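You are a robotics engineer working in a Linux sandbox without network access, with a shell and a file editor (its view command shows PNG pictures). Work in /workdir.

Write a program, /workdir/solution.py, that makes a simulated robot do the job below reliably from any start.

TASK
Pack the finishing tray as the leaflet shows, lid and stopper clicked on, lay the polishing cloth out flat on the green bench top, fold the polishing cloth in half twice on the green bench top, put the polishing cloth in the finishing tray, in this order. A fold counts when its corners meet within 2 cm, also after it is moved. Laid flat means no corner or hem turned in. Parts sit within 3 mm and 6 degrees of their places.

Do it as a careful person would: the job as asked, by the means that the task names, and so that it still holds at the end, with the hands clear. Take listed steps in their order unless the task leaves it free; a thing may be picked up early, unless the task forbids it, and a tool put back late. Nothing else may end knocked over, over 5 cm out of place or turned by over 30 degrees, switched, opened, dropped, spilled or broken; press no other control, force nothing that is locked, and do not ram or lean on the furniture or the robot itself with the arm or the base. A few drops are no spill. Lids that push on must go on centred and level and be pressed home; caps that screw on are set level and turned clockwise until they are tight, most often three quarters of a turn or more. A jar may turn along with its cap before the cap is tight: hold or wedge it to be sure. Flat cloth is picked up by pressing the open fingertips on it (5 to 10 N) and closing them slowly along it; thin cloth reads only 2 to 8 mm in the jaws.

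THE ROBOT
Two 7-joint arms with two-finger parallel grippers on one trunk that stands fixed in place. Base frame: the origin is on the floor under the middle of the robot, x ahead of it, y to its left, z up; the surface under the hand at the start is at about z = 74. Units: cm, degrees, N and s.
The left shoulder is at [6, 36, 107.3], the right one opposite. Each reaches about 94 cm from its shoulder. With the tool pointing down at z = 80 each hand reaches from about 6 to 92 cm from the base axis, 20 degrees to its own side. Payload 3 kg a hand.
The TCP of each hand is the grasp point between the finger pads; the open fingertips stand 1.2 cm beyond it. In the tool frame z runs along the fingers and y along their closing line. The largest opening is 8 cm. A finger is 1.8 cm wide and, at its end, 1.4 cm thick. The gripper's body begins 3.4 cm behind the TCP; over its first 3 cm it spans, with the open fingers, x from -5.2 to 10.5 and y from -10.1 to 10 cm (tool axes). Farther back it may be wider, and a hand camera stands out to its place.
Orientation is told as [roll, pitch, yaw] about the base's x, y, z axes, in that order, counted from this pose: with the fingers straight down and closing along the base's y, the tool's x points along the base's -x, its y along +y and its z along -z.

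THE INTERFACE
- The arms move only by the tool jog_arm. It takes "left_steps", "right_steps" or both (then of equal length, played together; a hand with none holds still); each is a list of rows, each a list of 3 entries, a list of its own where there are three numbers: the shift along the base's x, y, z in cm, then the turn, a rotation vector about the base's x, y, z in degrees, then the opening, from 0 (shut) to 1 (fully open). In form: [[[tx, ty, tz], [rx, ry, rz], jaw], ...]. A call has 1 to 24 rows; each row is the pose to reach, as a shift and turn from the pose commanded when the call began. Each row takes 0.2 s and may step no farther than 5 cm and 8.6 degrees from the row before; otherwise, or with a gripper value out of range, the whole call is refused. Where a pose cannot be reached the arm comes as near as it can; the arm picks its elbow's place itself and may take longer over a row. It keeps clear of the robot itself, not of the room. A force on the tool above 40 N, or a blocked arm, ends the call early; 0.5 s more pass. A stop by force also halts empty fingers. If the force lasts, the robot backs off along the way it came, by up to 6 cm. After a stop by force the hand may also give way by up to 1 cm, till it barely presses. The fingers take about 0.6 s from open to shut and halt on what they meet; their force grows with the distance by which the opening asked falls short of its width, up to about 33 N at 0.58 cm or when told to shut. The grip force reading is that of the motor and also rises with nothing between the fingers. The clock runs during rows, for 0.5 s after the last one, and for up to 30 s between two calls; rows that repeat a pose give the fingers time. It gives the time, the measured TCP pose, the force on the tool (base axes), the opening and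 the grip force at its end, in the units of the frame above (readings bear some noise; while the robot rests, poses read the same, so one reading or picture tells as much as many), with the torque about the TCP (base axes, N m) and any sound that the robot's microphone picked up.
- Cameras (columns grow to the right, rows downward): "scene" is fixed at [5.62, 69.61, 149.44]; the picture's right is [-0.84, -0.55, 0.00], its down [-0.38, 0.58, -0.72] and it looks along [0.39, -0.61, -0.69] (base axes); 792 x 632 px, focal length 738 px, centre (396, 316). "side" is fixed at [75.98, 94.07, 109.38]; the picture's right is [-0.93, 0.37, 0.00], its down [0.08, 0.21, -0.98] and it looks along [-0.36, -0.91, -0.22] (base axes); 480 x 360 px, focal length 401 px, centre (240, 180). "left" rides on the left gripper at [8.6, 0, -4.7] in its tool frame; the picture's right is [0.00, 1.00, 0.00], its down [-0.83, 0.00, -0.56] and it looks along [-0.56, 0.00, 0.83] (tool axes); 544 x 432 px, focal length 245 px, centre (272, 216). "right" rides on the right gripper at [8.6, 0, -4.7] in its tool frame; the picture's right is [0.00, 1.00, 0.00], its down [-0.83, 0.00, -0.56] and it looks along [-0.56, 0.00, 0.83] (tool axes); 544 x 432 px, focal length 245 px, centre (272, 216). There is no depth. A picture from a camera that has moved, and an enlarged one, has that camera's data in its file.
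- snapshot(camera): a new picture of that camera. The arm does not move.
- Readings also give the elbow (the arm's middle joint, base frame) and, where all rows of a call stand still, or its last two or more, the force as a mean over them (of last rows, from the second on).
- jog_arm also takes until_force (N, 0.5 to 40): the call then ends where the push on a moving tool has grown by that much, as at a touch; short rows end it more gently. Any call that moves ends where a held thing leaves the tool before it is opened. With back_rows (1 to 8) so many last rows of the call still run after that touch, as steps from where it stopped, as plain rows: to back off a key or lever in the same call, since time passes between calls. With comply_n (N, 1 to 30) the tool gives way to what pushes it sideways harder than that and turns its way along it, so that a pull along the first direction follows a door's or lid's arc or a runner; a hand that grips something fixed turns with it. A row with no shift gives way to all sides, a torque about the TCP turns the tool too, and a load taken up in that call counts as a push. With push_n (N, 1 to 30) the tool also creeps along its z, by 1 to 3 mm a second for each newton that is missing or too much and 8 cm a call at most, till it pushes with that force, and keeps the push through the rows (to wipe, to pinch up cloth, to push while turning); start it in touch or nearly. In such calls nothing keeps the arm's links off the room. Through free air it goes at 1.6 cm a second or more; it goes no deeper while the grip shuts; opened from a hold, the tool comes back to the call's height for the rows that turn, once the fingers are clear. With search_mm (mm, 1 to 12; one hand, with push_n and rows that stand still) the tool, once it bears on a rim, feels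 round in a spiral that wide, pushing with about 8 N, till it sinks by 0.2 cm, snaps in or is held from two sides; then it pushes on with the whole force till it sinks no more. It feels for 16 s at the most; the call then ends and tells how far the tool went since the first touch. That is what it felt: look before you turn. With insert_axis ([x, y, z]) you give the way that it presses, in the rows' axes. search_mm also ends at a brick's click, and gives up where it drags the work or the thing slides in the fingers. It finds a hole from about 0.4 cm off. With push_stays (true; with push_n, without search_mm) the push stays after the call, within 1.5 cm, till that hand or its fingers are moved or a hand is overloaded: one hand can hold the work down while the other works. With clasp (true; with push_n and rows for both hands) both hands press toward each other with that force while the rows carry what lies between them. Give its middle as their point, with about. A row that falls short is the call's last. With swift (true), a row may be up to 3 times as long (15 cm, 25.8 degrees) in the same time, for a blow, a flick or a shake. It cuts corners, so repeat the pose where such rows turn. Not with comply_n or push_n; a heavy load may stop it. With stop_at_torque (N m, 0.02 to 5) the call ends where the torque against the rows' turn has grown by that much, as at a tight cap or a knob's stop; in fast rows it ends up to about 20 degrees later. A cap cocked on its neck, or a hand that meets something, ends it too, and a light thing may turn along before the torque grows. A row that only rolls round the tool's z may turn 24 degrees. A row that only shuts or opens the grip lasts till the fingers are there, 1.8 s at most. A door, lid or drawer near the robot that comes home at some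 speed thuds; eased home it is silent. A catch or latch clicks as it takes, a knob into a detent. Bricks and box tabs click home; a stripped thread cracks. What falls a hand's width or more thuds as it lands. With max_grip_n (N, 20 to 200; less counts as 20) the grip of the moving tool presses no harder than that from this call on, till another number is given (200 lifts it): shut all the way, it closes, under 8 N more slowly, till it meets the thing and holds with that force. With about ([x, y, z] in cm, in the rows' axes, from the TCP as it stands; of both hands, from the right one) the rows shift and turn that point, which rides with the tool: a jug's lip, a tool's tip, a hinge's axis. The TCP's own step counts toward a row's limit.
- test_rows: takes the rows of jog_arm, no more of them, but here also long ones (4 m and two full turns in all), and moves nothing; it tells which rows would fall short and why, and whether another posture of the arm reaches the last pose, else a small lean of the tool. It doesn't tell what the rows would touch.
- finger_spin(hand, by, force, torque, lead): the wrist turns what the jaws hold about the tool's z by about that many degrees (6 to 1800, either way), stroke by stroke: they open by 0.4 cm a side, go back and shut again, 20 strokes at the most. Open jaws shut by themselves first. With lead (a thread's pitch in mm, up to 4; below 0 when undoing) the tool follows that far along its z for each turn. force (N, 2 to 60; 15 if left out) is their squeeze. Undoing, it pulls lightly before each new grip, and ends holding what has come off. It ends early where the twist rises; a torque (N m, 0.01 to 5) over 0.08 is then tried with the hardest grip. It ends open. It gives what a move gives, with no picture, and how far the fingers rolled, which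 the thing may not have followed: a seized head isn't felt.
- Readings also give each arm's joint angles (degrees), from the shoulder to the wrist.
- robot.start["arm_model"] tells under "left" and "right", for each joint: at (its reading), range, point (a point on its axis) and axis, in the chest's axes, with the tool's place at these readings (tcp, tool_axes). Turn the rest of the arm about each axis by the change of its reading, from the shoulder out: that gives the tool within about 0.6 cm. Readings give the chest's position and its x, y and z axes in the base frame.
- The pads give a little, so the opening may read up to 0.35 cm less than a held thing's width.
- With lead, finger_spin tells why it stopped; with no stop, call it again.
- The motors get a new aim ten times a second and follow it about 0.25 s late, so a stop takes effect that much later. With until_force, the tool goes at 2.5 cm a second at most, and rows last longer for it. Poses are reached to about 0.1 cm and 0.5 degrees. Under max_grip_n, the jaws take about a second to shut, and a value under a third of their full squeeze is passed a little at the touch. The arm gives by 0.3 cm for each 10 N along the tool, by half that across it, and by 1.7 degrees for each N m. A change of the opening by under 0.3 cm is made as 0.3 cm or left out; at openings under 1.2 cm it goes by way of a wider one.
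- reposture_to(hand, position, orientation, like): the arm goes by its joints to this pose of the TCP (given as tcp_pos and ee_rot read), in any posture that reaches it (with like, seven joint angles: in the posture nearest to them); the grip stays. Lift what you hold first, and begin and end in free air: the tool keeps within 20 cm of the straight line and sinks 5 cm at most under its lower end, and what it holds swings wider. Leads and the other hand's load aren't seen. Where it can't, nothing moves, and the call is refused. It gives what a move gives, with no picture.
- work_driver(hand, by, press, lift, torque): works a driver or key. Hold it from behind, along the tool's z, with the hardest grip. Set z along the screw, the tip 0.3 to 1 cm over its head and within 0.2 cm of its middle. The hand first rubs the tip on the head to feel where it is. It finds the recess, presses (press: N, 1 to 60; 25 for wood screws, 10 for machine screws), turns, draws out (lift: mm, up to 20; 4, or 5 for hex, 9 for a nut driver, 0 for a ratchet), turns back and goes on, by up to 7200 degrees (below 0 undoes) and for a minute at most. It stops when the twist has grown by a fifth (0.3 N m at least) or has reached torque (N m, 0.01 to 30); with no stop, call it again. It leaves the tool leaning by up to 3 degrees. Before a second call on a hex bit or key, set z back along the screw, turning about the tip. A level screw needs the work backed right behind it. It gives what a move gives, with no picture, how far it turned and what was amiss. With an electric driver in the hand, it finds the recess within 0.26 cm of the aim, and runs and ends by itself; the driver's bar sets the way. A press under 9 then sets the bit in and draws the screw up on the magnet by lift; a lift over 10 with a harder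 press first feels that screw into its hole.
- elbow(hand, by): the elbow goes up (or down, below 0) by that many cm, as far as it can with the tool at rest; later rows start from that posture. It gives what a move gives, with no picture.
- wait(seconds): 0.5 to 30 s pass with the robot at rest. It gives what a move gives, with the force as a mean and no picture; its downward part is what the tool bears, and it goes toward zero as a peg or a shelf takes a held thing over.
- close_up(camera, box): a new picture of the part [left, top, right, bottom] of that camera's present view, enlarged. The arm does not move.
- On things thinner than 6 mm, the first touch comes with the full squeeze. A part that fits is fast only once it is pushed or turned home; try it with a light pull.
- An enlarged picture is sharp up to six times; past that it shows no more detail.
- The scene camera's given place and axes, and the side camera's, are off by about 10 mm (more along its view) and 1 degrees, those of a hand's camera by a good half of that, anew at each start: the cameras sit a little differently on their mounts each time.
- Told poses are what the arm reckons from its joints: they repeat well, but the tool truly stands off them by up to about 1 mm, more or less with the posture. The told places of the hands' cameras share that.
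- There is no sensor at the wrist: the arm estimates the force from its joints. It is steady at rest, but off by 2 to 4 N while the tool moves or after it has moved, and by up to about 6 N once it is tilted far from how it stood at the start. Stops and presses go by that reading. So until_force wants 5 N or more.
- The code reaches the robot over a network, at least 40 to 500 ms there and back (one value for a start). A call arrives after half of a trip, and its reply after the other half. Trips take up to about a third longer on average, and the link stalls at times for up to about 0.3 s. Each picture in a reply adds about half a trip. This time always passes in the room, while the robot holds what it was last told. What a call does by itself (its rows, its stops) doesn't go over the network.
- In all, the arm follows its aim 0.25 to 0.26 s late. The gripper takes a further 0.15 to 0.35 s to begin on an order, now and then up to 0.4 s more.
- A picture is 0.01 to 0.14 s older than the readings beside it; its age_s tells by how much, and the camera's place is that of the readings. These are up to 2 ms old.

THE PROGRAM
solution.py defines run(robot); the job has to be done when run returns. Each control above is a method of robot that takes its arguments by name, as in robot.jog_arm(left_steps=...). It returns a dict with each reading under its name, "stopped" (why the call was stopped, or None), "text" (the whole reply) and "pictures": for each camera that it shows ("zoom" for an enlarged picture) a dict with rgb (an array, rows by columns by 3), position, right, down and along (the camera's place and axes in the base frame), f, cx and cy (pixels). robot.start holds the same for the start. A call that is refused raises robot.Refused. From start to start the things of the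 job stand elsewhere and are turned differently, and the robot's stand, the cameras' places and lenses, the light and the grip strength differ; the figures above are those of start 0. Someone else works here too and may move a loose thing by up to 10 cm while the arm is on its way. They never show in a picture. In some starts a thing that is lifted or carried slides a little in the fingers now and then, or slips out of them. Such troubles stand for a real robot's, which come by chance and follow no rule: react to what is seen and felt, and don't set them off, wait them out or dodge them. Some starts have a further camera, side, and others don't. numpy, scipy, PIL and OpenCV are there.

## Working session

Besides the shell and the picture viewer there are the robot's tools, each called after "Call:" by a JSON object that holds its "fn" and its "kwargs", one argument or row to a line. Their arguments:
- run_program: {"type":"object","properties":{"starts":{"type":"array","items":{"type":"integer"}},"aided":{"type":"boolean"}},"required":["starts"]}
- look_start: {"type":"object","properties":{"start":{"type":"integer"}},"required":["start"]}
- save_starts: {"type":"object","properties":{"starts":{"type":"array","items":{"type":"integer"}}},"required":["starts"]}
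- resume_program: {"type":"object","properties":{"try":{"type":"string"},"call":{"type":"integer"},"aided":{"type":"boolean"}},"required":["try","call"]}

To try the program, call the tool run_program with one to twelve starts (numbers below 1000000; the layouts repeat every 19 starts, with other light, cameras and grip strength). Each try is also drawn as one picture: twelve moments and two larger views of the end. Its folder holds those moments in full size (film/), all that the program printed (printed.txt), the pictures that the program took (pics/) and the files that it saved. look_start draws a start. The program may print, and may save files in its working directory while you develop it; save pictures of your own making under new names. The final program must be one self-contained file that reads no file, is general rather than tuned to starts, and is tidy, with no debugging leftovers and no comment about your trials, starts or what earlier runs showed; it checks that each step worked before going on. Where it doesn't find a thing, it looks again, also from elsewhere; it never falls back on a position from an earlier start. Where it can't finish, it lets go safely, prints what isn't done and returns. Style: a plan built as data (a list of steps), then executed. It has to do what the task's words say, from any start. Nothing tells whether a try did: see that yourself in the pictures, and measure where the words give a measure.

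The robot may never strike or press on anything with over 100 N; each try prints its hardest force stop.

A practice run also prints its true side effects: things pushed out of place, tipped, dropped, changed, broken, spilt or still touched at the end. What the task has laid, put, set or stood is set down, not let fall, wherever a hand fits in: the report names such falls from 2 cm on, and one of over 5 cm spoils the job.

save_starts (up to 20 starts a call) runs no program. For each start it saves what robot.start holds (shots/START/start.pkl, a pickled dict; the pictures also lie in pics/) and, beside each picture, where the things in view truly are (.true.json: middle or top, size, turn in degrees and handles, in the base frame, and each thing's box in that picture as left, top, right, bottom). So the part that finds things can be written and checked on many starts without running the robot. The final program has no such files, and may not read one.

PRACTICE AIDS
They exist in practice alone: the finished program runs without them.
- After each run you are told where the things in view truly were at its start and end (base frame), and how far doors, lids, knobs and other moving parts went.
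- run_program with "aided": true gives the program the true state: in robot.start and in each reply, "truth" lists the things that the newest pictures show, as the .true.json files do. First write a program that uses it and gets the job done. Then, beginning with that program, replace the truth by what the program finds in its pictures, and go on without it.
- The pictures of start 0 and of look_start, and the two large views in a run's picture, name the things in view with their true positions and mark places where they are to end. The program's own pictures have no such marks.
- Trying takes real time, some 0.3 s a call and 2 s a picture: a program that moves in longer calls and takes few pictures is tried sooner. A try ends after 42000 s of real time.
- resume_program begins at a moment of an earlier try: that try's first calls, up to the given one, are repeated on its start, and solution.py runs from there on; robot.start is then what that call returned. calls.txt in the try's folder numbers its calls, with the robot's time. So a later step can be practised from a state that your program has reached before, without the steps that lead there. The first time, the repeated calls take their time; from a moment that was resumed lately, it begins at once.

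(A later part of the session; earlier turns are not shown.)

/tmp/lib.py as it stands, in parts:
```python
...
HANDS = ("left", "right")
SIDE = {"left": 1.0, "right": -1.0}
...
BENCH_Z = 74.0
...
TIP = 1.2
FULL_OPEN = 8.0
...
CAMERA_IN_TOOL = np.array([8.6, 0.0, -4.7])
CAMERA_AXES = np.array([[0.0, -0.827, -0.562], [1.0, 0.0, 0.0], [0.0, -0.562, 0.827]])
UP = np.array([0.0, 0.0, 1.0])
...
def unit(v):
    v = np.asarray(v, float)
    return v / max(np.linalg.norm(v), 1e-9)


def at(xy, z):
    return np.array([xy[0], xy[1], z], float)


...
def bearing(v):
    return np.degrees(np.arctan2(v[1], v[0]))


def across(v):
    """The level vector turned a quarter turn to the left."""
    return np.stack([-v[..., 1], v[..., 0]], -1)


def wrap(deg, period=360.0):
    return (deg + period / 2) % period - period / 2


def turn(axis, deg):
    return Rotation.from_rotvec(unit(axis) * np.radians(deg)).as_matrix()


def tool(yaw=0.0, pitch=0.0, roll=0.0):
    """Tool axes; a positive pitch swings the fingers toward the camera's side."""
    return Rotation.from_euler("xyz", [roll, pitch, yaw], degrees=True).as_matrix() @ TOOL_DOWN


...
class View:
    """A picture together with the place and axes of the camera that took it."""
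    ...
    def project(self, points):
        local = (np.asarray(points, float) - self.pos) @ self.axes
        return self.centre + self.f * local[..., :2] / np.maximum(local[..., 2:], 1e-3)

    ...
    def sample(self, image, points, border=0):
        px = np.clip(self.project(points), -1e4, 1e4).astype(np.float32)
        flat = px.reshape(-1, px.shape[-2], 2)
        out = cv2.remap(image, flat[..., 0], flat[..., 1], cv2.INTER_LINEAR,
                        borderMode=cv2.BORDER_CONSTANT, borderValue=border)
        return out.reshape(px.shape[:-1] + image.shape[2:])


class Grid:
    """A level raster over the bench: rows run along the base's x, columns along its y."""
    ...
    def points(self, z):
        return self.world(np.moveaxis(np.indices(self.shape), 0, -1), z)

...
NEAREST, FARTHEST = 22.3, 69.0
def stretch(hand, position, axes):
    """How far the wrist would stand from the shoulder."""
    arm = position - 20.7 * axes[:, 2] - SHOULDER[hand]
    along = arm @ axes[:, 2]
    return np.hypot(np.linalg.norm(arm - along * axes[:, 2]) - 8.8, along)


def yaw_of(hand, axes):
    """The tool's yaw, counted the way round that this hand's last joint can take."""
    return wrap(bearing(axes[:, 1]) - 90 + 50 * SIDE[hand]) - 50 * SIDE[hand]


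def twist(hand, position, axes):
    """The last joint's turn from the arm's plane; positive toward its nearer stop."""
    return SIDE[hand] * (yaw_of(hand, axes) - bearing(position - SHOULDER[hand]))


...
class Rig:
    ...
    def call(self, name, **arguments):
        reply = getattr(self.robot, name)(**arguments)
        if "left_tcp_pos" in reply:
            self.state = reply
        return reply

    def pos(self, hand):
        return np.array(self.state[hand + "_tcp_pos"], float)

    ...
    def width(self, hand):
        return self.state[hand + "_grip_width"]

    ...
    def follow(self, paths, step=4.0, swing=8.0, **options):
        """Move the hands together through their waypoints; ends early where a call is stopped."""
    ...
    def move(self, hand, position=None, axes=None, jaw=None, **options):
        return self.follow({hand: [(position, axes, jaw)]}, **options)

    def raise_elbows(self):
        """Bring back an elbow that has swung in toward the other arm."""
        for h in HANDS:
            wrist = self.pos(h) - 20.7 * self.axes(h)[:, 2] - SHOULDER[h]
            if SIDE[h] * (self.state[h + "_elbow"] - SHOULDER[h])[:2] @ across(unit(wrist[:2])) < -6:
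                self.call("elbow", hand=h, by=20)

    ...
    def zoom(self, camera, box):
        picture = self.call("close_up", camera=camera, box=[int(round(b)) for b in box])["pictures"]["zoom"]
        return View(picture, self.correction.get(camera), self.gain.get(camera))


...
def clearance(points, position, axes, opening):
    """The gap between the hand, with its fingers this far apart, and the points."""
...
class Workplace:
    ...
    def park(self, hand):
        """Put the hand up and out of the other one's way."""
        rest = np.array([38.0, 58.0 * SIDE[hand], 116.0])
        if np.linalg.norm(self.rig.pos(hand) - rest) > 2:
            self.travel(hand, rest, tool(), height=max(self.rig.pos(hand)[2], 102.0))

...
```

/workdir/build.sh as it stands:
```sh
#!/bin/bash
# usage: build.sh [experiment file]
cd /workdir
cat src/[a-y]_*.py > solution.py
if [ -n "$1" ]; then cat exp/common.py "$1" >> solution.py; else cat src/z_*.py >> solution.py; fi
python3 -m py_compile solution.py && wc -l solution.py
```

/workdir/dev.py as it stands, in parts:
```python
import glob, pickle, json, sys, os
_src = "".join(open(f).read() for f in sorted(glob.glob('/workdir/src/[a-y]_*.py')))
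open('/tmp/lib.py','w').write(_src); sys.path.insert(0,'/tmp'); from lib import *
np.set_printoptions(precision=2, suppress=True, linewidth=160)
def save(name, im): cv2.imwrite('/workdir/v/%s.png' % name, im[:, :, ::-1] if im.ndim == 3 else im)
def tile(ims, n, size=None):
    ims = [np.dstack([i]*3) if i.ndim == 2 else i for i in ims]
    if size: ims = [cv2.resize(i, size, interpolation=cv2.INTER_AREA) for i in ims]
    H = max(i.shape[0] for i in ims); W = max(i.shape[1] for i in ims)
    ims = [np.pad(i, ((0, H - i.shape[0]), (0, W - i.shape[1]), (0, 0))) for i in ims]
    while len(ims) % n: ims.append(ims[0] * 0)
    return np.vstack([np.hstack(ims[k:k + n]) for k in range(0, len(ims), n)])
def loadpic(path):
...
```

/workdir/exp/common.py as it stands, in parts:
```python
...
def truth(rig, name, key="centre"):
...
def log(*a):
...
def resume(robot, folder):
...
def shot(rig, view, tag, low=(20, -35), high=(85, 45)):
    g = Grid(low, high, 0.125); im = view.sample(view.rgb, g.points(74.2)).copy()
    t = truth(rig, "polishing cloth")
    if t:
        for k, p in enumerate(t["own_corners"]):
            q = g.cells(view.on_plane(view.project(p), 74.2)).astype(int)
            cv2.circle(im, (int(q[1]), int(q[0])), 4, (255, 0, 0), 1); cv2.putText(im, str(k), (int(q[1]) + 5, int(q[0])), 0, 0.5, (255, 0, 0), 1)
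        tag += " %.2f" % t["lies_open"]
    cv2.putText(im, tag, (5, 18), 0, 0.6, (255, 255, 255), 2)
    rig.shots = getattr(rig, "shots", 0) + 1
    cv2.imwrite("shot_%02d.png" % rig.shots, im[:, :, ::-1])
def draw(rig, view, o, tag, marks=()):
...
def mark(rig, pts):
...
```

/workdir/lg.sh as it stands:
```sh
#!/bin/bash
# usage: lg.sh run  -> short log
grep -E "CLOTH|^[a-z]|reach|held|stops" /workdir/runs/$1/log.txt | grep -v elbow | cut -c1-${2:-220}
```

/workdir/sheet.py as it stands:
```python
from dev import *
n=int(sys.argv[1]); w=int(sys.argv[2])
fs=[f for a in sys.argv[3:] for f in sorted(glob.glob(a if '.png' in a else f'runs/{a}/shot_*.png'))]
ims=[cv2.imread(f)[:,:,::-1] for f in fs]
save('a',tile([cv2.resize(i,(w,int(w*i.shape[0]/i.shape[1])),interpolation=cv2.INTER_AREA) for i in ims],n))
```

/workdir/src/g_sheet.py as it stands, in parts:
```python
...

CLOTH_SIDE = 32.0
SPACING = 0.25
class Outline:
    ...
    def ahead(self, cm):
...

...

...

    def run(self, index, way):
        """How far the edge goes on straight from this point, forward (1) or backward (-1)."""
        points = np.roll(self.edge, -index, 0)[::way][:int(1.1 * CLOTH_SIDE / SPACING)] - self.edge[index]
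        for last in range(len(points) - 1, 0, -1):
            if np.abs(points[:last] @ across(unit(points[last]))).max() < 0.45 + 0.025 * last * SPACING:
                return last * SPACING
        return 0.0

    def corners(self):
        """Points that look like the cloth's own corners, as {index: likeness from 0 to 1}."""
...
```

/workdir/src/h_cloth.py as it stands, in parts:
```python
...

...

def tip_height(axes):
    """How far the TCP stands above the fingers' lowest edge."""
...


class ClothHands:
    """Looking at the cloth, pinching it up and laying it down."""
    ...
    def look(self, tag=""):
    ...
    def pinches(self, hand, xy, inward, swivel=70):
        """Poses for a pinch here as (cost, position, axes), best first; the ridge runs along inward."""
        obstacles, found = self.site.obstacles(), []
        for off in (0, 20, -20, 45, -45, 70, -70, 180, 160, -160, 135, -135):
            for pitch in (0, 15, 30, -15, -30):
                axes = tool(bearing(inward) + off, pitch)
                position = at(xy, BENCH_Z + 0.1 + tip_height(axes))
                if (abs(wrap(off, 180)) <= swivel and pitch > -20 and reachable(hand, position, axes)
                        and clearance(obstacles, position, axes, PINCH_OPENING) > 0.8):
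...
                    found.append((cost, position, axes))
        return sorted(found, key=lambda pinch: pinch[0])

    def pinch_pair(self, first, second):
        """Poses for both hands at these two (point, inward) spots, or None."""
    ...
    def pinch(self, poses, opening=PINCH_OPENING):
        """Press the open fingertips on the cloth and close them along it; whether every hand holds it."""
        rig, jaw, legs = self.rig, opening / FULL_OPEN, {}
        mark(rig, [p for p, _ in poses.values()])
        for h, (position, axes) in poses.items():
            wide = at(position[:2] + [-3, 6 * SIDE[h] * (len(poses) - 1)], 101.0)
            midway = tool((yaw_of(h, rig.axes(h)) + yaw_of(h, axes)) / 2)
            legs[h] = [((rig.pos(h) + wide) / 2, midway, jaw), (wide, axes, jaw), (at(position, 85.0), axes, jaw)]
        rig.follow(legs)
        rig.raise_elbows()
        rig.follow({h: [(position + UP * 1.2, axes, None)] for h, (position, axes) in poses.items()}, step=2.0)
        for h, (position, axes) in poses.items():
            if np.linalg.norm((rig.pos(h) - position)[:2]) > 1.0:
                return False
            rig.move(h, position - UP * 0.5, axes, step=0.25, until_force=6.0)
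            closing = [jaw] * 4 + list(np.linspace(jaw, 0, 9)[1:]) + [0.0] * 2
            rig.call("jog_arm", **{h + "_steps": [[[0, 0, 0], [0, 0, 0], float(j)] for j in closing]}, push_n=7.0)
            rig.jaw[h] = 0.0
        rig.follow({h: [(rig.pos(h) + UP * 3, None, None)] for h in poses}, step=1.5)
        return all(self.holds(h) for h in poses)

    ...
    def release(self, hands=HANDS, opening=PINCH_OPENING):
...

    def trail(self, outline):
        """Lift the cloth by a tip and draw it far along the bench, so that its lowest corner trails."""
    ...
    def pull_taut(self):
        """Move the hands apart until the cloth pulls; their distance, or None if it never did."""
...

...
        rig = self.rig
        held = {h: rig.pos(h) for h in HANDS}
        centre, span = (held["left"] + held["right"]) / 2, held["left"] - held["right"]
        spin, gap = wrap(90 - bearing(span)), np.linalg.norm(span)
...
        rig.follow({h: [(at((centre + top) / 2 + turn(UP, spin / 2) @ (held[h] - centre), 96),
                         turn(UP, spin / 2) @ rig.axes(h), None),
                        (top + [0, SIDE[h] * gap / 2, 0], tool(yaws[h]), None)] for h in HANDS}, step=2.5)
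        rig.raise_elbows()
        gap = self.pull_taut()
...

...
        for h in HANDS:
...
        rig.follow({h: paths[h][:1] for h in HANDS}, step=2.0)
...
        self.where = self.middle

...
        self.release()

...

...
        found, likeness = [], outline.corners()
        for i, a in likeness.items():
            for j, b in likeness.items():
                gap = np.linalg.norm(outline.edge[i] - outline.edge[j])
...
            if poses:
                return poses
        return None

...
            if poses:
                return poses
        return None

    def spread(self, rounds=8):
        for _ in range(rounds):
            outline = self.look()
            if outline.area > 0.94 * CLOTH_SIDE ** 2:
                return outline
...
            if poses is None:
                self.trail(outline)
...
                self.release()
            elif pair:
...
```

View /workdir/v/a.png

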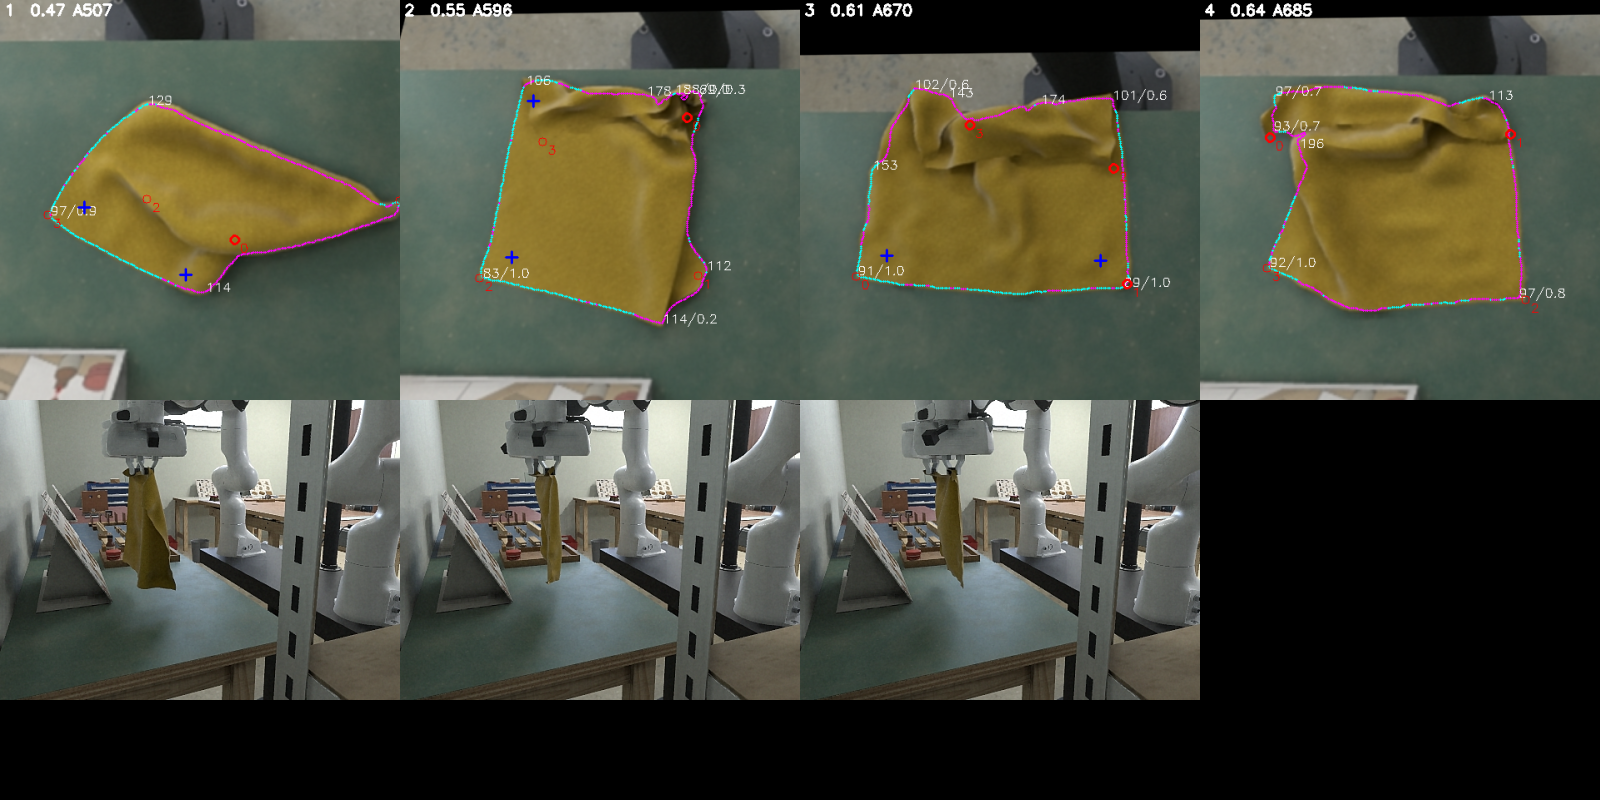

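```bash
cd /workdir && python3 - <<'E'
g=open('src/g_sheet.py').read()
g=g.replace('''    def run(self, index, way):''','''    def hem_spot(self, index, toward, along, inside):
        """A point this far from a corner along its hem that leads toward another point, and the inward way."""
        sides = [unit(self.ahead(6.0 * way)[index] - self.ahead(0.75 * way)[index]) for way in (1, -1)]
        way = 1 if (sides[0] - sides[1]) @ (toward - self.edge[index]) > 0 else -1
        inward = way * across(sides[(1 - way) // 2])
        return self.ahead((along - 0.2) * way)[index] + inside * inward, inward

    def run(self, index, way):''')
open('src/g_sheet.py','w').write(g)
s=open('src/h_cloth.py').read()
s=s.replace("PINCH_OPENING = 5.0","PINCH_OPENING = 4.6\nHEM_ALONG, HEM_INSIDE = 3.5, 1.3")
s=s.replace("        for h in poses: rig.look(h)\n","")
s=s.replace('''found.append((abs(wrap(off, 180)) / 30 + (abs(off) > 90) + abs(pitch) / 15, position, axes))''','''cost = abs(wrap(off, 180)) / 30 + abs(pitch) / 15 + abs(twist(hand, position, axes) + 10) / 120
                    found.append((cost, position, axes))''')
s=s.replace("best first; the camera faces outward.","best first; the ridge runs along inward.")
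i,j=s.index("    def hang_and_lay"),s.index("    def choose_pair")
s=s[:i]+'''    def hang(self):
        """Lift the cloth in both hands and pull it taut; the distance between the hands."""
        rig = self.rig
        held = {h: rig.pos(h) for h in HANDS}
        centre, span = (held["left"] + held["right"]) / 2, held["left"] - held["right"]
        spin, gap = wrap(90 - bearing(span)), np.linalg.norm(span)
        top = at(self.middle, 112.0)
        yaws = {h: SIDE[h] * np.clip(SIDE[h] * (yaw_of(h, rig.axes(h)) + spin), -185, 30) for h in HANDS}
        rig.follow({h: [(at((centre + top) / 2 + turn(UP, spin / 2) @ (held[h] - centre), 96),
                         turn(UP, spin / 2) @ rig.axes(h), None),
                        (top + [0, SIDE[h] * gap / 2, 0], tool(yaws[h]), None)] for h in HANDS}, step=2.5)
        rig.raise_elbows()
        gap = self.pull_taut()
        log("gap", gap); corners(rig, "hang", "side")
        return gap - 0.9

    def lay(self, gap, profile):
        """Carry the hanging cloth along (x, height) points, leaning the hands as their reach needs."""
        rig, obstacles, paths = self.rig, self.site.obstacles(), {}
        for h in HANDS:
            upright, paths[h] = tool(yaw_of(h, rig.axes(h))), []
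            for x, height in profile:
                position = np.array([x, self.middle[1] + SIDE[h] * gap / 2, BENCH_Z + TIP + height])
                leans = [turn((0, 1, 0), a) @ upright for a in (0, 10, -10, 20, -20, 30, 40)]
                axes = next((a for a in leans if stretch(h, position, a) > NEAREST + 1.5
                             and clearance(obstacles, position, a, PINCH_OPENING) > 0.8), upright)
                paths[h].append((position, axes, None))
        rig.follow({h: paths[h][:1] for h in HANDS}, step=2.0)
        rig.call("wait", seconds=1.5); corners(rig, "start", "side")
        rig.follow({h: paths[h][1:] for h in HANDS}, step=2.5)
        corners(rig, "end", "side")
        self.where = self.middle

    def lay_toward(self, gap):
        start, end = self.back - 2, self.front + 5
        self.lay(gap, [(start, 34), (start - 8, 29), (start - 17, 20), (end + 2, 4), (end, 1)])
        self.release()

    def lay_away(self, gap):
        start, end = self.front - 5, self.back - 3.7
        self.lay(gap, [(start, 32), (start + 8, 24), (start + 18, 14), (start + 29, 3), (end - 3, 0.8), (end, 0.6)])
        self.smooth_off(HANDS)

    def smooth_off(self, hands):
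        """Open the fingers along the bench, which draws the pinched ridge flat."""
        rig = self.rig
        for h in hands:
            rig.move(h, at(rig.pos(h), BENCH_Z - 0.4 + tip_height(rig.axes(h))), step=0.25, until_force=5.0)
        jaws = np.linspace(0, PINCH_OPENING / FULL_OPEN, 7)[1:]
        rig.follow({h: [(None, None, j) for j in (*jaws, jaws[-1])] + [(rig.pos(h) + UP * 8, None, None)] for h in hands}, step=1.5)

'''+s[j:]
i=s.index("    def choose_pair")
s=s[:i]+'''    def corner_pair(self, outline):
        """Pinch poses at two neighbouring corners, or None."""
        found, likeness = [], outline.corners()
        for i, a in likeness.items():
            for j, b in likeness.items():
                gap = np.linalg.norm(outline.edge[i] - outline.edge[j])
                if i < j and min(a, b) > 0.45 and 0.85 < gap / CLOTH_SIDE < 1.05:
                    found.append((a * b - abs(gap / CLOTH_SIDE - 1) + (outline.edge[i] + outline.edge[j])[0] / 500, i, j))
        for _, i, j in sorted(found, reverse=True):
            spots = [(*outline.hem_spot(a, outline.edge[b], HEM_ALONG, HEM_INSIDE), 0) for a, b in ((i, j), (j, i))]
            poses = self.pinch_pair(*spots)
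            if poses:
                return poses
        return None

    def corner_and_hem(self, outline):
        """Pinch poses at a corner and far along one of its hems, or None."""
        found = [(a * outline.run(i, way), i, way) for i, a in outline.corners().items() for way in (1, -1)
                 if a > 0.45 and outline.run(i, way) > 13]
        for _, i, way in sorted(found, reverse=True):
            j = (i + way * int((outline.run(i, way) - 2.5) / SPACING)) % len(outline.edge)
            inward = across(unit(outline.ahead(1.5)[j] - outline.ahead(-1.5)[j]))
            poses = self.pinch_pair((outline.edge[i] + 4.0 * outline.inward(i), outline.inward(i)),
                                    (outline.edge[j] + 1.6 * inward, inward))
            if poses:
                return poses
        return None

    def spread(self, rounds=8):
        for _ in range(rounds):
            outline = self.look()
            if outline.area > 0.94 * CLOTH_SIDE ** 2:
                return outline
            pair = self.corner_pair(outline)
            poses = pair or self.corner_and_hem(outline)
            if poses is None:
                self.trail(outline)
            elif not self.pinch(poses):
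                self.release()
            elif pair:
                self.lay_away(self.hang())
            else:
                self.lay_toward(self.hang())
        return self.look()
'''
open('src/h_cloth.py','w').write(s)
E
cat > exp/c5.py <<'E'
def run(robot):
    rig, site = resume(robot, "006_start0")
    ch = ClothHands(site)
    ch.spread(2)
E
./build.sh exp/c5.py; tail -1 runs/013_start0/calls.txt
```

```text
1381 solution.py
256 482.9 s snapshot
```

Call:
{"fn": "resume_program", "kwargs": {
  "try": "013_start0",
  "call": 256,
  "aided": true
}}

```text
start 0: the program ran to its end; ended at 545 s after 36 calls; force stops 0; side effects: none; picture: runs/014_start0/film.png
truly, at the start (base frame, cm): wax tin middle [37.1, 35.8, 76.0], turned -122.0 degrees; teak oil bottle middle [62.5, 32.5, 78.1], turned 125.0 degrees; cork rubbing block middle [49.5, 9.6, 75.8], turned -16.0 degrees; wax tin lid middle [39.0, 20.8, 74.6], turned 173.0 degrees; bottle stopper middle [46.8, 15.8, 75.2], turned 102.0 degrees; polishing cloth middle [69.9, 19.3, 75.8], its own corners [[64.9, 27.5, 74.2], [57.7, 20.6, 74.1], [79.7, 15.6, 74.1], [72.0, 25.3, 74.1]], 27% lying open; green bench top top [58.5, -10.0, 74.0], turned -90.0 degrees; finishing tray top [43.5, -43.0, 74.6], turned -90.0 degrees; leaflet middle [74.0, -16.7, 87.3], turned -91.0 degrees; finishing tray middle [47.0, -43.0, 75.4], turned -90.0 degrees
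truly, at the end (base frame, cm): wax tin middle [58.2, -36.0, 77.2], turned -143.0 degrees; teak oil bottle middle [58.2, -43.7, 79.3], turned 150.0 degrees; cork rubbing block middle [58.0, -51.2, 77.0], turned 88.0 degrees; wax tin lid middle [58.2, -36.0, 79.1], turned 152.0 degrees; bottle stopper middle [58.2, -43.7, 83.5], turned -1.0 degrees; polishing cloth middle [47.4, 0.4, 74.2], its own corners [[31.2, -16.5, 74.1], [31.3, 16.8, 74.1], [62.6, 16.4, 74.1], [62.2, -13.9, 75.6]], 94% lying open; green bench top top [58.5, -10.0, 74.0], turned -90.0 degrees; finishing tray top [43.5, -43.1, 74.6], turned -91.0 degrees
```

```bash
cd /workdir; R=$(ls runs | tail -1); ./lg.sh $R; python3 sheet.py 4 400 $R "runs/$R/pics/*side.png"
```

```text
CLOTH  [[35.1, -13.5, 75.0], [34.7, 15.4, 75.1], [54.6, 17.2, 74.1], [50.8, -13.9, 74.1]] open 0.64 top 76.8
calls 8
gap 24.880034163963682
CLOTH hang [[45.4, -11.4, 78.9], [45.1, 18.7, 83.5], [47.8, 12.5, 109.3], [45.5, -12.3, 110.5]] open 0.1 top 112.2
CLOTH start [[21.4, -11.8, 74.2], [21.5, 17.3, 78.5], [24.3, 12.1, 104.5], [22.1, -11.9, 105.7]] open 0.12 top 107.4
CLOTH end [[31.2, -16.6, 74.1], [31.1, 16.9, 74.1], [62.3, 13.5, 74.1], [60.6, -11.8, 74.2]] open 0.89 top 76.0
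CLOTH  [[31.2, -16.5, 74.1], [31.3, 16.8, 74.1], [62.6, 16.4, 74.1], [62.2, -13.9, 75.6]] open 0.94 top 75.6
calls 36
```

View /workdir/v/a.png

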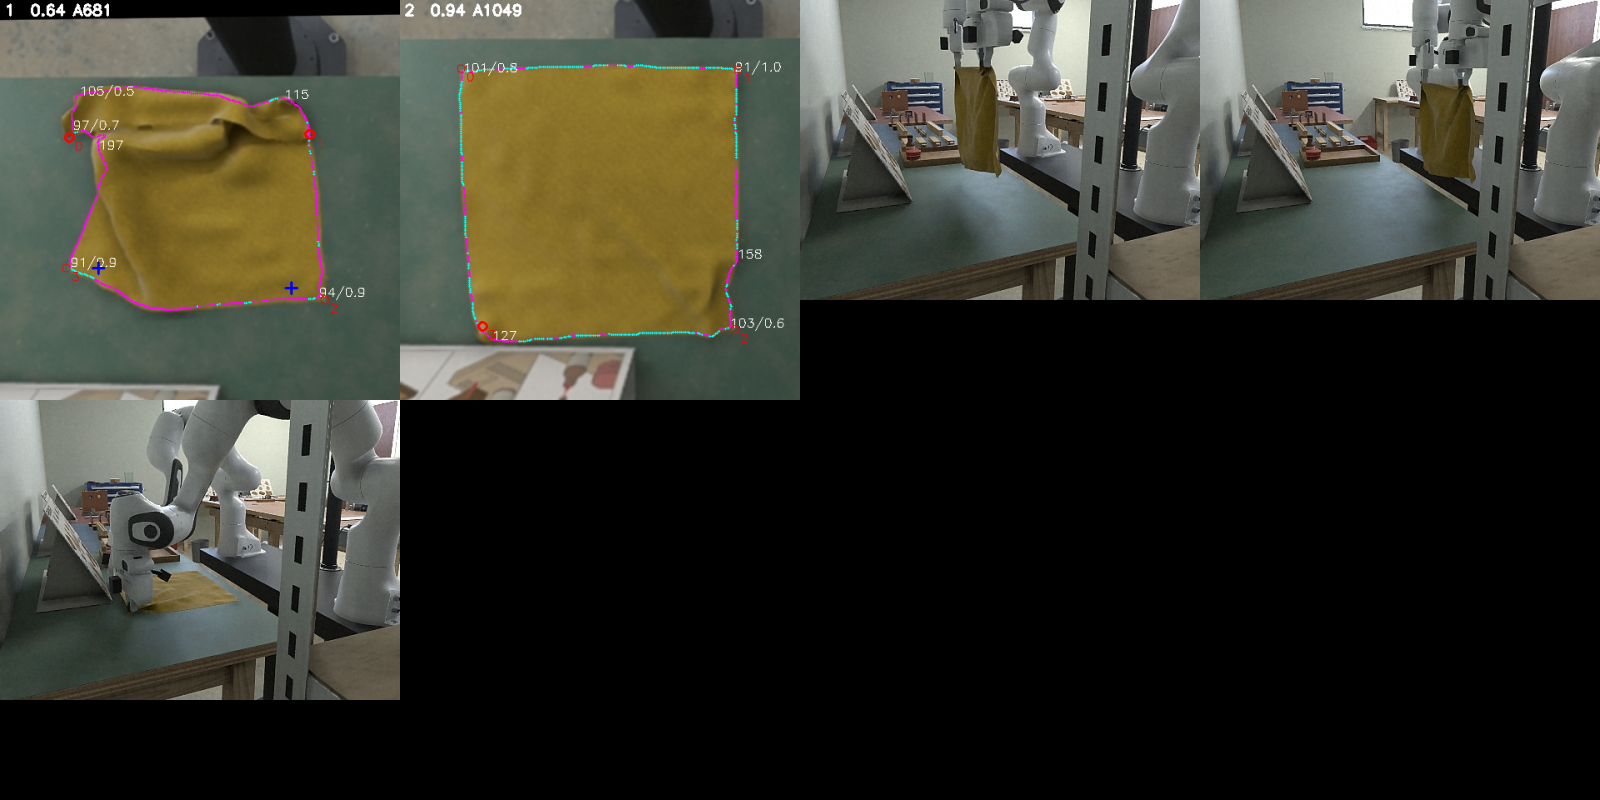

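```bash
cd /workdir && cat > crop.py <<'E'
from dev import *
def lookviews(run, k):
    d = pickle.load(open(f'runs/{run}/look_{k:02d}.pkl','rb'))
    return [View(p, c) for p, c in d['views']], d['truth']
if __name__ == '__main__':
    V, t = lookviews(sys.argv[1], int(sys.argv[2])); ims=[]
    for c in t['own_corners'][2:]:
        g = Grid(np.array(c[:2])-[10,7], np.array(c[:2])+[4,7], 0.05)
        ims += [v.sample(v.rgb, g.points(74.1)) for v in V]
    save('a', tile(ims, 4))
E
python3 crop.py 014_start0 2; grep -A8 "CLOTH end" runs/014_start0/log.txt | cut -c1-200;  grep -B12 "^gap" runs/014_start0/log.txt | cut -c1-170 | head -9
```

```text
CLOTH end [[31.2, -16.6, 74.1], [31.1, 16.9, 74.1], [62.3, 13.5, 74.1], [60.6, -11.8, 74.2]] open 0.89 top 76.0
#27  t=533 (4s) l [60.67, 11.93, 75.42] [0, 0, 8] w0.20 F[0.3, 0.3, 0.9] e7 stopped in row 5 (left hand): the force  
#28  t=534 (3s) r [60.66, -11.9, 75.78] [3, -10, -19] w0.16 F[-1.1, -0.8, 2.1] e1 stopped in row 3 (right hand): the force 
#29  t=539 (8s) l [60.73, 11.96, 83.31] [0, 0, 8] w4.60 F[-0.9, -0.4, -0.2] e7 r [60.61, -11.94, 83.7] [3, -10, -19] w4.64 F[-0.5, -1.0, -0.6] e1  
#30  t=541 (1s) l [60.78, 11.98, 100.01] [0, 0, 8] w4.60 F[-0.9, 1.0, 0.6] e4 r [60.64, -11.94, 99.99] [3, -10, -19] w4.64 F[-0.9, 0.3, -0.3] e1  
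#31  t=542 (1s) l [52.12, 17.98, 111.56] [0, 21, 0] w8.00 F[-0.3, 0.7, -0.7] e0 r [52.29, -18.01, 111.57] [0, 21, 0] w8.00 F[0.1, 2.4, -1.3] e0  
#34  t=545 (2s) l [36.8, 17.98, 112.58] [0, -2, 0] w8.00 F[-0.7, 0.0, 0.1] e-12 r [36.86, -17.98, 112.53] [0, -2, 0] w8.00 F[-0.9, 0.7, 1.0] e-4  
CLOTH  [[31.2, -16.5, 74.1], [31.3, 16.8, 74.1], [62.6, 16.4, 74.1], [62.2, -13.9, 75.6]] open 0.94 top 75.6
calls 36
calls 8
#9  t=494 (2s) l [53.16, 13.26, 85.01] [0, 0, 2] w4.56 F[1.1, 0.6, -0.7] e12 r [50.81, -10.05, 85.01] [0, 15, -24] w4.60 F[0.0, 0.1, 0.5] e11  
#10  t=495 (1s) l [53.13, 13.11, 76.53] [0, 0, 2] w4.56 F[0.4, 0.1, 0.8] e13 r [50.86, -10.12, 76.74] [0, 15, -25] w4.60 F[-0.7, 0.4, 0.6] e12  
#11  t=497 (4s) l [53.24, 13.2, 75.39] [0, 0, 1] w4.56 F[-0.3, 0.2, 0.5] e13 stopped in row 7 (left hand): the force  
#12  t=505 (21s) l [53.26, 13.26, 75.37] [0, 0, 2] w0.20 F[0.4, -1.6, 8.2] e13  
#13  t=507 (6s) r [50.86, -10.06, 75.59] [0, 15, -25] w4.60 F[0.9, -1.3, 1.8] e12 stopped in row 7 (right hand): the force 
#14  t=511 (10s) r [50.87, -10.01, 75.55] [0, 15, -24] w0.16 F[0.6, 1.0, 5.3] e12  
#15  t=512 (3s) l [53.26, 13.28, 78.34] [0, 0, 2] w0.20 F[-0.5, -0.9, 0.0] e13 r [50.77, -10.07, 78.31] [0, 15, -25] w0.16 F[-0.1, -0.1, -0.7] e12  
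#16  t=515 (11s) l [45.88, 11.73, 112.04] [0, 0, 8] w0.20 F[0.9, 0.2, 0.8] e-13 r [45.95, -11.81, 112.06] [0, 0, -19] w0.16 F[-1.2, 0.3, 0.3] e-12  
```

View /workdir/v/a.png

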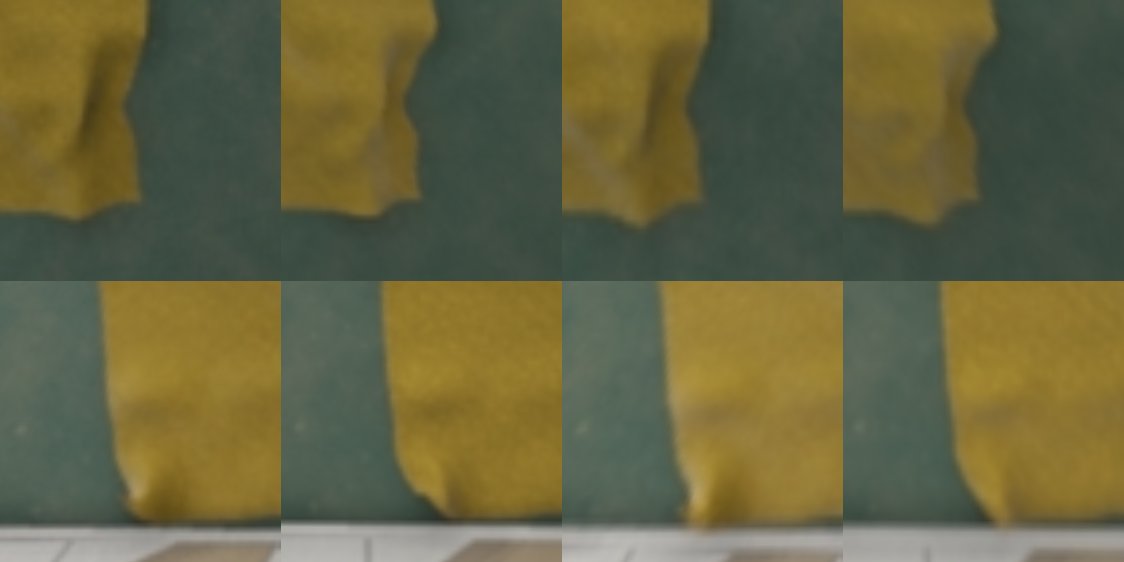

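```bash
cd /workdir && sed -i 's/^CLOTH_SIDE = 32.0/CLOTH_SIDE = 33.3/' src/g_sheet.py && cat >> exp/common.py <<'E'
def iron(ch, h, corner, way, inside, pitch=0, force=5.0, hover=None):
    rig = ch.rig
    way = unit(way); n = across(way); n = n if n @ (ch.where - corner) > 0 else -n
    p0 = corner - 7.5 * way + inside * n
    yaw = wrap(bearing(way) - 90, 180)
    ax = tool(yaw, pitch); z = BENCH_Z + 0.1 + tip_height(ax)
    rig.follow({h: [(at(p0, 95), ax, 0.0), (at(p0, z + 1.2), None, None)]}, step=3.5)
    if hover is None:
        rig.move(h, at(p0, z - 0.5), step=0.25, until_force=5.0)
        rows = [[[0, 0, 0], [0, 0, 0], 0.0]] * 3 + [[[*(way * w / 2), 0], [0, 0, 0], float(w / 8)] for w in np.linspace(0, 8, 17)[1:]]
        rig.call("jog_arm", **{h + "_steps": rows + rows[-1:]}, push_n=force); rig.jaw[h] = 1.0
    else:
        rig.move(h, at(p0, z + hover)); rig.move(h, at(p0 + 9.5 * way, z + hover), step=0.7)
    rig.move(h, rig.pos(h) + UP * 20)
E
cat > exp/c6.py <<'E'
def run(robot):
    rig, site = resume(robot, "006_start0")
    ch = ClothHands(site); ch.where = np.array([47., 0])
    site.park("left")
    iron(ch, "right", np.array([63., -16]), (0, -1), 1.5, pitch=-15); corners(rig, "iron", "right")
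    site.park("right")
    iron(ch, "left", np.array([63., 17]), (0, 1), 1.5, pitch=-15, hover=0.3)
    o = ch.look("ironed")
    C = corners(rig, cam=None)[:, :2]
    near = [int(np.argmin(np.linalg.norm(o.edge - C[k], axis=1))) for k in (0, 1)]
    spots = [(*o.hem_spot(a, o.edge[b], HEM_ALONG, HEM_INSIDE), 0) for a, b in (near, near[::-1])]
    poses = ch.pinch_pair(*spots)
    print(ch.pinch(poses))
    for h in HANDS: rig.look(h)
    P = {h: poses[h][0] for h in HANDS}; T = {"left": at(C[2] + [-1.3, -3.5], 75.3), "right": at(C[3] + [-1.3, 3.5], 75.3)}
    T["left"][1], T["right"][1] = P["left"][1], P["right"][1]
    prof = [(0.15, 6), (0.3, 10), (0.45, 12.5), (0.6, 11.5), (0.8, 7), (0.93, 2.5), (1.0, 1.0)]
    rig.follow({h: [(P[h] + s * (T[h] - P[h]) + UP * z, tool(0, -10 * s), None) for s, z in prof] for h in HANDS}, step=1.5)
    corners(rig, "end", "side")
    for h in HANDS: rig.look(h)
    log("calls", rig.n)
    ch.release()
    ch.look("fold1")
E
./build.sh exp/c6.py; tail -1 runs/014_start0/calls.txt
```

```text
1414 solution.py
292 545.2 s snapshot
```

Call:
{"fn": "resume_program", "kwargs": {
  "try": "014_start0",
  "call": 292,
  "aided": true
}}

```text
start 0: the program ran to its end; ended at 627 s after 42 calls; force stops 0; side effects: none; picture: runs/015_start0/film.png
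truly, at the start (base frame, cm): wax tin middle [37.1, 35.8, 76.0], turned -122.0 degrees; teak oil bottle middle [62.5, 32.5, 78.1], turned 125.0 degrees; cork rubbing block middle [49.5, 9.6, 75.8], turned -16.0 degrees; wax tin lid middle [39.0, 20.8, 74.6], turned 173.0 degrees; bottle stopper middle [46.8, 15.8, 75.2], turned 102.0 degrees; polishing cloth middle [69.9, 19.3, 75.8], its own corners [[64.9, 27.5, 74.2], [57.7, 20.6, 74.1], [79.7, 15.6, 74.1], [72.0, 25.3, 74.1]], 27% lying open; green bench top top [58.5, -10.0, 74.0], turned -90.0 degrees; finishing tray top [43.5, -43.0, 74.6], turned -90.0 degrees; leaflet middle [74.0, -16.7, 87.3], turned -91.0 degrees; finishing tray middle [47.0, -43.0, 75.4], turned -90.0 degrees
truly, at the end (base frame, cm): wax tin middle [58.2, -36.0, 77.2], turned -143.0 degrees; teak oil bottle middle [58.2, -43.7, 79.3], turned 150.0 degrees; cork rubbing block middle [58.0, -51.2, 77.0], turned 88.0 degrees; wax tin lid middle [58.2, -36.0, 79.1], turned 152.0 degrees; bottle stopper middle [58.2, -43.7, 83.5], turned -1.0 degrees; polishing cloth middle [59.5, -1.3, 74.6], its own corners [[58.6, -15.5, 74.5], [62.3, 13.4, 74.2], [67.5, 11.9, 74.1], [60.1, -18.6, 75.6]], 41% lying open; green bench top top [58.5, -10.0, 74.0], turned -90.0 degrees; finishing tray top [43.5, -43.1, 74.6], turned -91.0 degrees
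True
```

```bash
cd /workdir; R=$(ls runs | tail -1); ./lg.sh $R; ls runs/$R/pics/*.png | xargs -n1 basename | tr '\n' ' '
```

```text
CLOTH iron [[30.3, -17.6, 74.1], [33.8, 15.0, 74.1], [65.7, 11.6, 74.5], [62.3, -20.0, 75.6]] open 0.97 top 75.6
CLOTH ironed [[30.3, -17.6, 74.1], [33.8, 15.0, 74.1], [65.7, 11.6, 74.6], [62.3, -20.0, 75.6]] open 0.97 top 75.6
calls 20
CLOTH  [[30.3, -17.6, 74.1], [33.8, 15.0, 74.1], [65.7, 11.6, 74.6], [62.3, -20.0, 75.6]] open 0.97 top 75.6
CLOTH end [[58.9, -15.4, 74.7], [63.0, 12.8, 74.3], [67.4, 11.9, 74.8], [59.9, -18.4, 75.6]] open 0.4 top 77.0
calls 34
CLOTH fold1 [[58.6, -15.5, 74.5], [62.3, 13.4, 74.2], [67.5, 11.9, 74.1], [60.1, -18.6, 75.6]] open 0.41 top 76.7
calls 42
337_right.png 344_right.png 354_left.png 355_right.png 357_left.png 358_right.png 367_left.png 368_right.png 371_side.png 372_left.png 373_right.png 377_left.png 378_right.png 380_left.png 381_right.png 
```

```bash
cd /workdir && R=015_start0; sed -n 2,14p runs/$R/log.txt | cut -c1-130; python3 sheet.py 4 400 $R runs/$R/pics/{337_right,367_left,368_right,371_side,372_left,373_right}.png
```

```text
#3  t=554 (3s) r [61.38, -8.48, 76.78] [0, -15, 0] w0.00 F[-1.1, 0.1, -0.5] e2  
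#4  t=556 (3s) r [61.49, -8.53, 75.54] [0, -15, 0] w0.00 F[0.2, -0.1, 1.2] e2 stopped in row 8 (right hand): the force 
#5  t=560 (12s) r [61.54, -12.47, 75.52] [0, -15, 0] w7.96 F[0.6, 2.1, 6.9] e2  
#6  t=562 (3s) r [61.54, -12.62, 95.24] [0, -15, 0] w8.00 F[0.0, -0.8, 0.1] e2  
CLOTH iron [[30.3, -17.6, 74.1], [33.8, 15.0, 74.1], [65.7, 11.6, 74.5], [62.3, -20.0, 75.6]] open 0.97 top 75.6
#8  t=566 (3s) r [37.92, -57.97, 116.03] [0, 0, 0] w8.00 F[-0.8, 0.5, 0.5] e6  
#9  t=570 (2s) l [54.42, 23.78, 101.18] [0, -10, 0] w2.40 F[0.1, -0.1, 0.2] e-2  
#10  t=573 (2s) l [61.35, 9.61, 76.81] [0, -15, 0] w0.00 F[0.4, -1.5, 0.8] e5  
#11  t=574 (2s) l [61.48, 9.45, 75.69] [0, -15, 0] w0.00 F[-0.1, -0.6, 0.5] e5  
#12  t=578 (5s) l [61.62, 18.95, 75.83] [0, -15, 0] w0.00 F[1.2, -0.3, 1.4] e5  
#13  t=580 (1s) l [61.52, 18.96, 95.76] [0, -15, 0] w0.00 F[1.3, -0.6, 0.0] e3  
#14  t=580 (1s) l [61.51, 18.99, 100.05] [0, -15, 0] w0.00 F[1.6, -0.6, 0.2] e2 r [37.95, -57.93, 115.99] [0, 0, 0] w8.00 F[1.3, 0
#15  t=584 (2s) l [53.39, 17.95, 111.51] [0, 21, 0] w8.00 F[0.1, 0.6, -1.4] e1 r [53.35, -18.15, 111.56] [0, 21, 0] w8.00 F[-0.5, 
```

View /workdir/v/a.png

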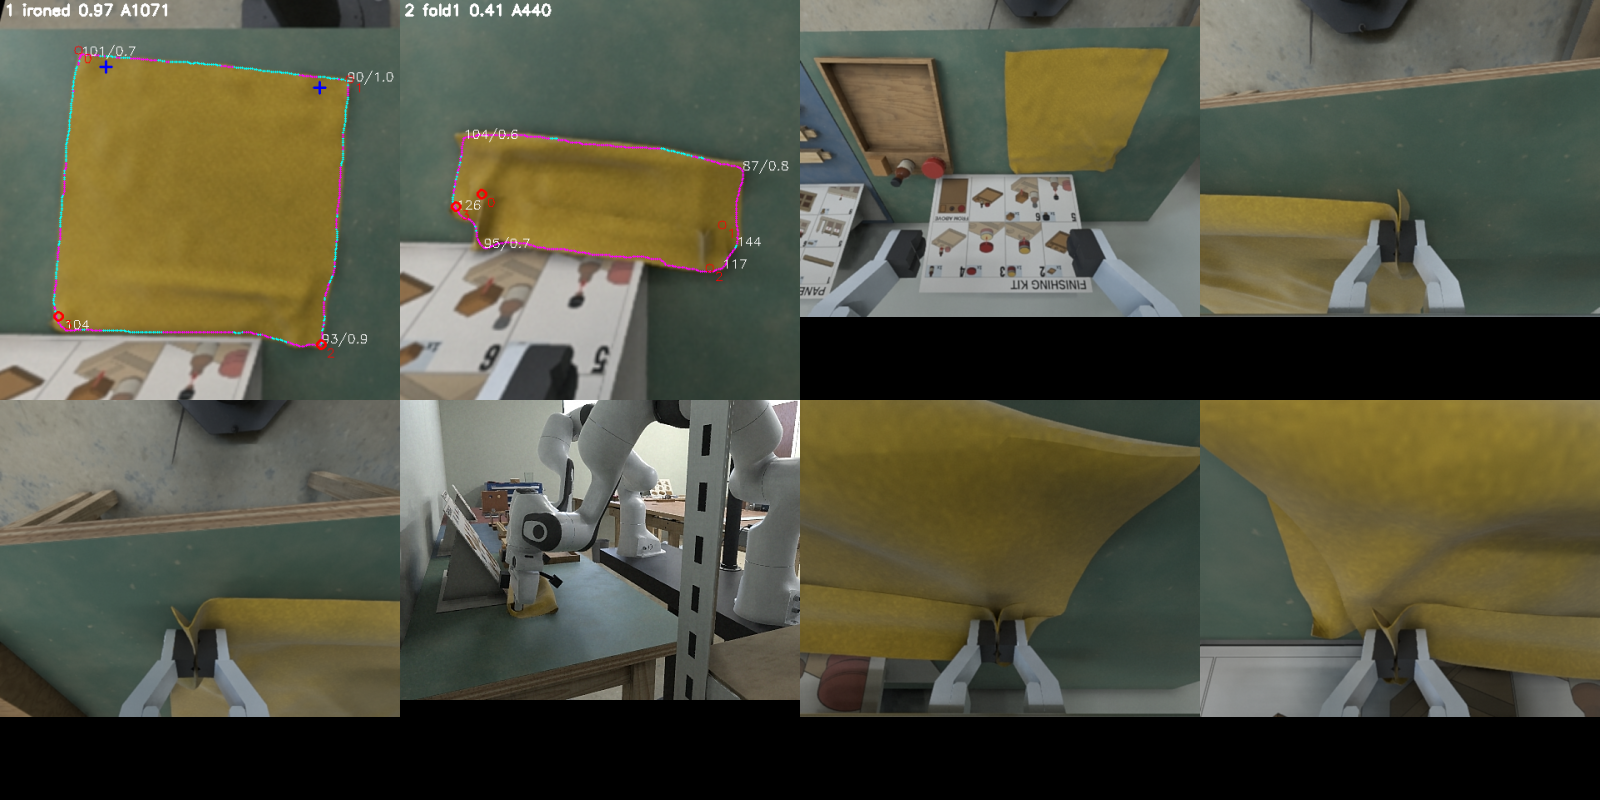

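```bash
cd /workdir && cat >> exp/common.py <<'E'
def variant():
    f = "/workdir/variant.txt"; k = int(open(f).read()); open(f, "w").write(str(k + 1)); return k
def zoom_at(rig, h, point, radius):
    local = (point - rig.pos(h)) @ rig.axes(h) - CAMERA_IN_TOOL; lens = rig.robot_lens[h]
    depth = local @ CAMERA_AXES[:, 2]; mid = lens["centre"] + lens["f"] * (local @ CAMERA_AXES[:, :2]) / depth
    half = np.minimum(lens["f"] * radius / depth * np.array([1.26, 1.0]), lens["centre"]); mid = np.clip(mid, half, 2 * lens["centre"] - half)
    return rig.zoom(h, [*(mid - half), *(mid + half)])
def keep(rig, view, tag=""):
    im = view.rgb.copy(); t = truth(rig, "polishing cloth")
    for k, p in enumerate(t["own_corners"] if t else []):
        q = view.project(p).astype(int); cv2.circle(im, (int(q[0]), int(q[1])), 6, (255, 0, 0), 2); cv2.putText(im, str(k), (int(q[0]) + 8, int(q[1])), 0, 0.8, (255, 0, 0), 2)
    cv2.putText(im, tag, (5, 28), 0, 0.9, (255, 255, 255), 2)
    rig.shots = getattr(rig, "shots", 0) + 1
    cv2.imwrite("shot_%02d.png" % rig.shots, cv2.resize(im, (544, 432), interpolation=cv2.INTER_AREA)[:, :, ::-1])
E
python3 - <<'E'
s=open('/workdir/src/h_cloth.py').read()
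s=s.replace("        mark(rig, [p for p, _ in poses.values()])\n","        if hasattr(rig, 'last_o'): mark(rig, [p for p, _ in poses.values()])\n")
open('/workdir/src/h_cloth.py','w').write(s)
E
cat > exp/c7.py <<'E'
def run(robot):
    k = variant()
    rig, site = resume(robot, "006_start0")
    ch = ClothHands(site); ch.where = np.array([47., 0])
    C = corners(rig, cam="right")[:, :2]
    c = {"left": C[1], "right": C[0]}
    # (inside x, inside y, yaw for the left hand, opening)
    ix, iy, yaw, w = [(1.6, 1.1, -90, 3.0), (0.3, 2.3, 0, 3.2), (1.0, 1.0, -135, 3.4)][k]
    poses = {h: (at(c[h] + [ix, -iy * SIDE[h]], 75.3), tool(yaw * SIDE[h])) for h in HANDS}
    print(k, ch.pinch(poses, w), [rig.width(h) for h in HANDS]); corners(rig, "held", "right")
    keep(rig, zoom_at(rig, "left", rig.pos("left"), 4), "v%d held" % k)
    P = {h: poses[h][0] for h in HANDS}; T = {h: at((54, P[h][1]), 75.3) for h in HANDS}
    prof = [(0.15, 4.5), (0.3, 8), (0.45, 10), (0.6, 9), (0.8, 5.5), (0.93, 2.0), (1.0, 0.7)]
    rig.follow({h: [(P[h] + s * (T[h] - P[h]) + UP * z, None, None) for s, z in prof] for h in HANDS}, step=1.5)
    keep(rig, zoom_at(rig, "left", rig.pos("left"), 6), "end"); corners(rig, "end", None)
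    ch.release(opening=w)
    rig.follow({h: [(np.array([46, 12.5 * SIDE[h], 86.]), tool(0, 0), 1.0)] for h in HANDS})
    for h in HANDS: keep(rig, zoom_at(rig, h, np.array([53, 13 * SIDE[h], 74]), 7), "rel")
    corners(rig, "rel", None)
E
./build.sh exp/c7.py; echo 0 > variant.txt
```

```text
1424 solution.py
```

Call:
{"fn": "resume_program", "kwargs": {
  "try": "014_start0",
  "call": 292,
  "aided": true
}}

```text
start 0: the program ran to its end; ended at 579 s after 18 calls; force stops 0; side effects: none; picture: runs/016_start0/film.png
truly, at the start (base frame, cm): wax tin middle [37.1, 35.8, 76.0], turned -122.0 degrees; teak oil bottle middle [62.5, 32.5, 78.1], turned 125.0 degrees; cork rubbing block middle [49.5, 9.6, 75.8], turned -16.0 degrees; wax tin lid middle [39.0, 20.8, 74.6], turned 173.0 degrees; bottle stopper middle [46.8, 15.8, 75.2], turned 102.0 degrees; polishing cloth middle [69.9, 19.3, 75.8], its own corners [[64.9, 27.5, 74.2], [57.7, 20.6, 74.1], [79.7, 15.6, 74.1], [72.0, 25.3, 74.1]], 27% lying open; green bench top top [58.5, -10.0, 74.0], turned -90.0 degrees; finishing tray top [43.5, -43.0, 74.6], turned -90.0 degrees; leaflet middle [74.0, -16.7, 87.3], turned -91.0 degrees; finishing tray middle [47.0, -43.0, 75.4], turned -90.0 degrees
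truly, at the end (base frame, cm): wax tin middle [58.2, -36.0, 77.2], turned -143.0 degrees; teak oil bottle middle [58.2, -43.7, 79.3], turned 150.0 degrees; cork rubbing block middle [58.0, -51.2, 77.0], turned 88.0 degrees; wax tin lid middle [58.2, -36.0, 79.1], turned 152.0 degrees; bottle stopper middle [58.2, -43.7, 83.5], turned -1.0 degrees; polishing cloth middle [46.7, 0.9, 74.1], its own corners [[30.5, -15.7, 74.2], [30.6, 16.6, 74.1], [62.6, 17.1, 74.1], [61.6, -14.1, 75.6]], 97% lying open; green bench top top [58.5, -10.0, 74.0], turned -90.0 degrees; finishing tray top [43.5, -43.1, 74.6], turned -91.0 degrees; leaflet middle [74.0, -16.7, 87.3], turned -91.0 degrees; finishing tray middle [47.0, -43.2, 75.4], turned -91.0 degrees
0 False [0.0, 0.0]
```

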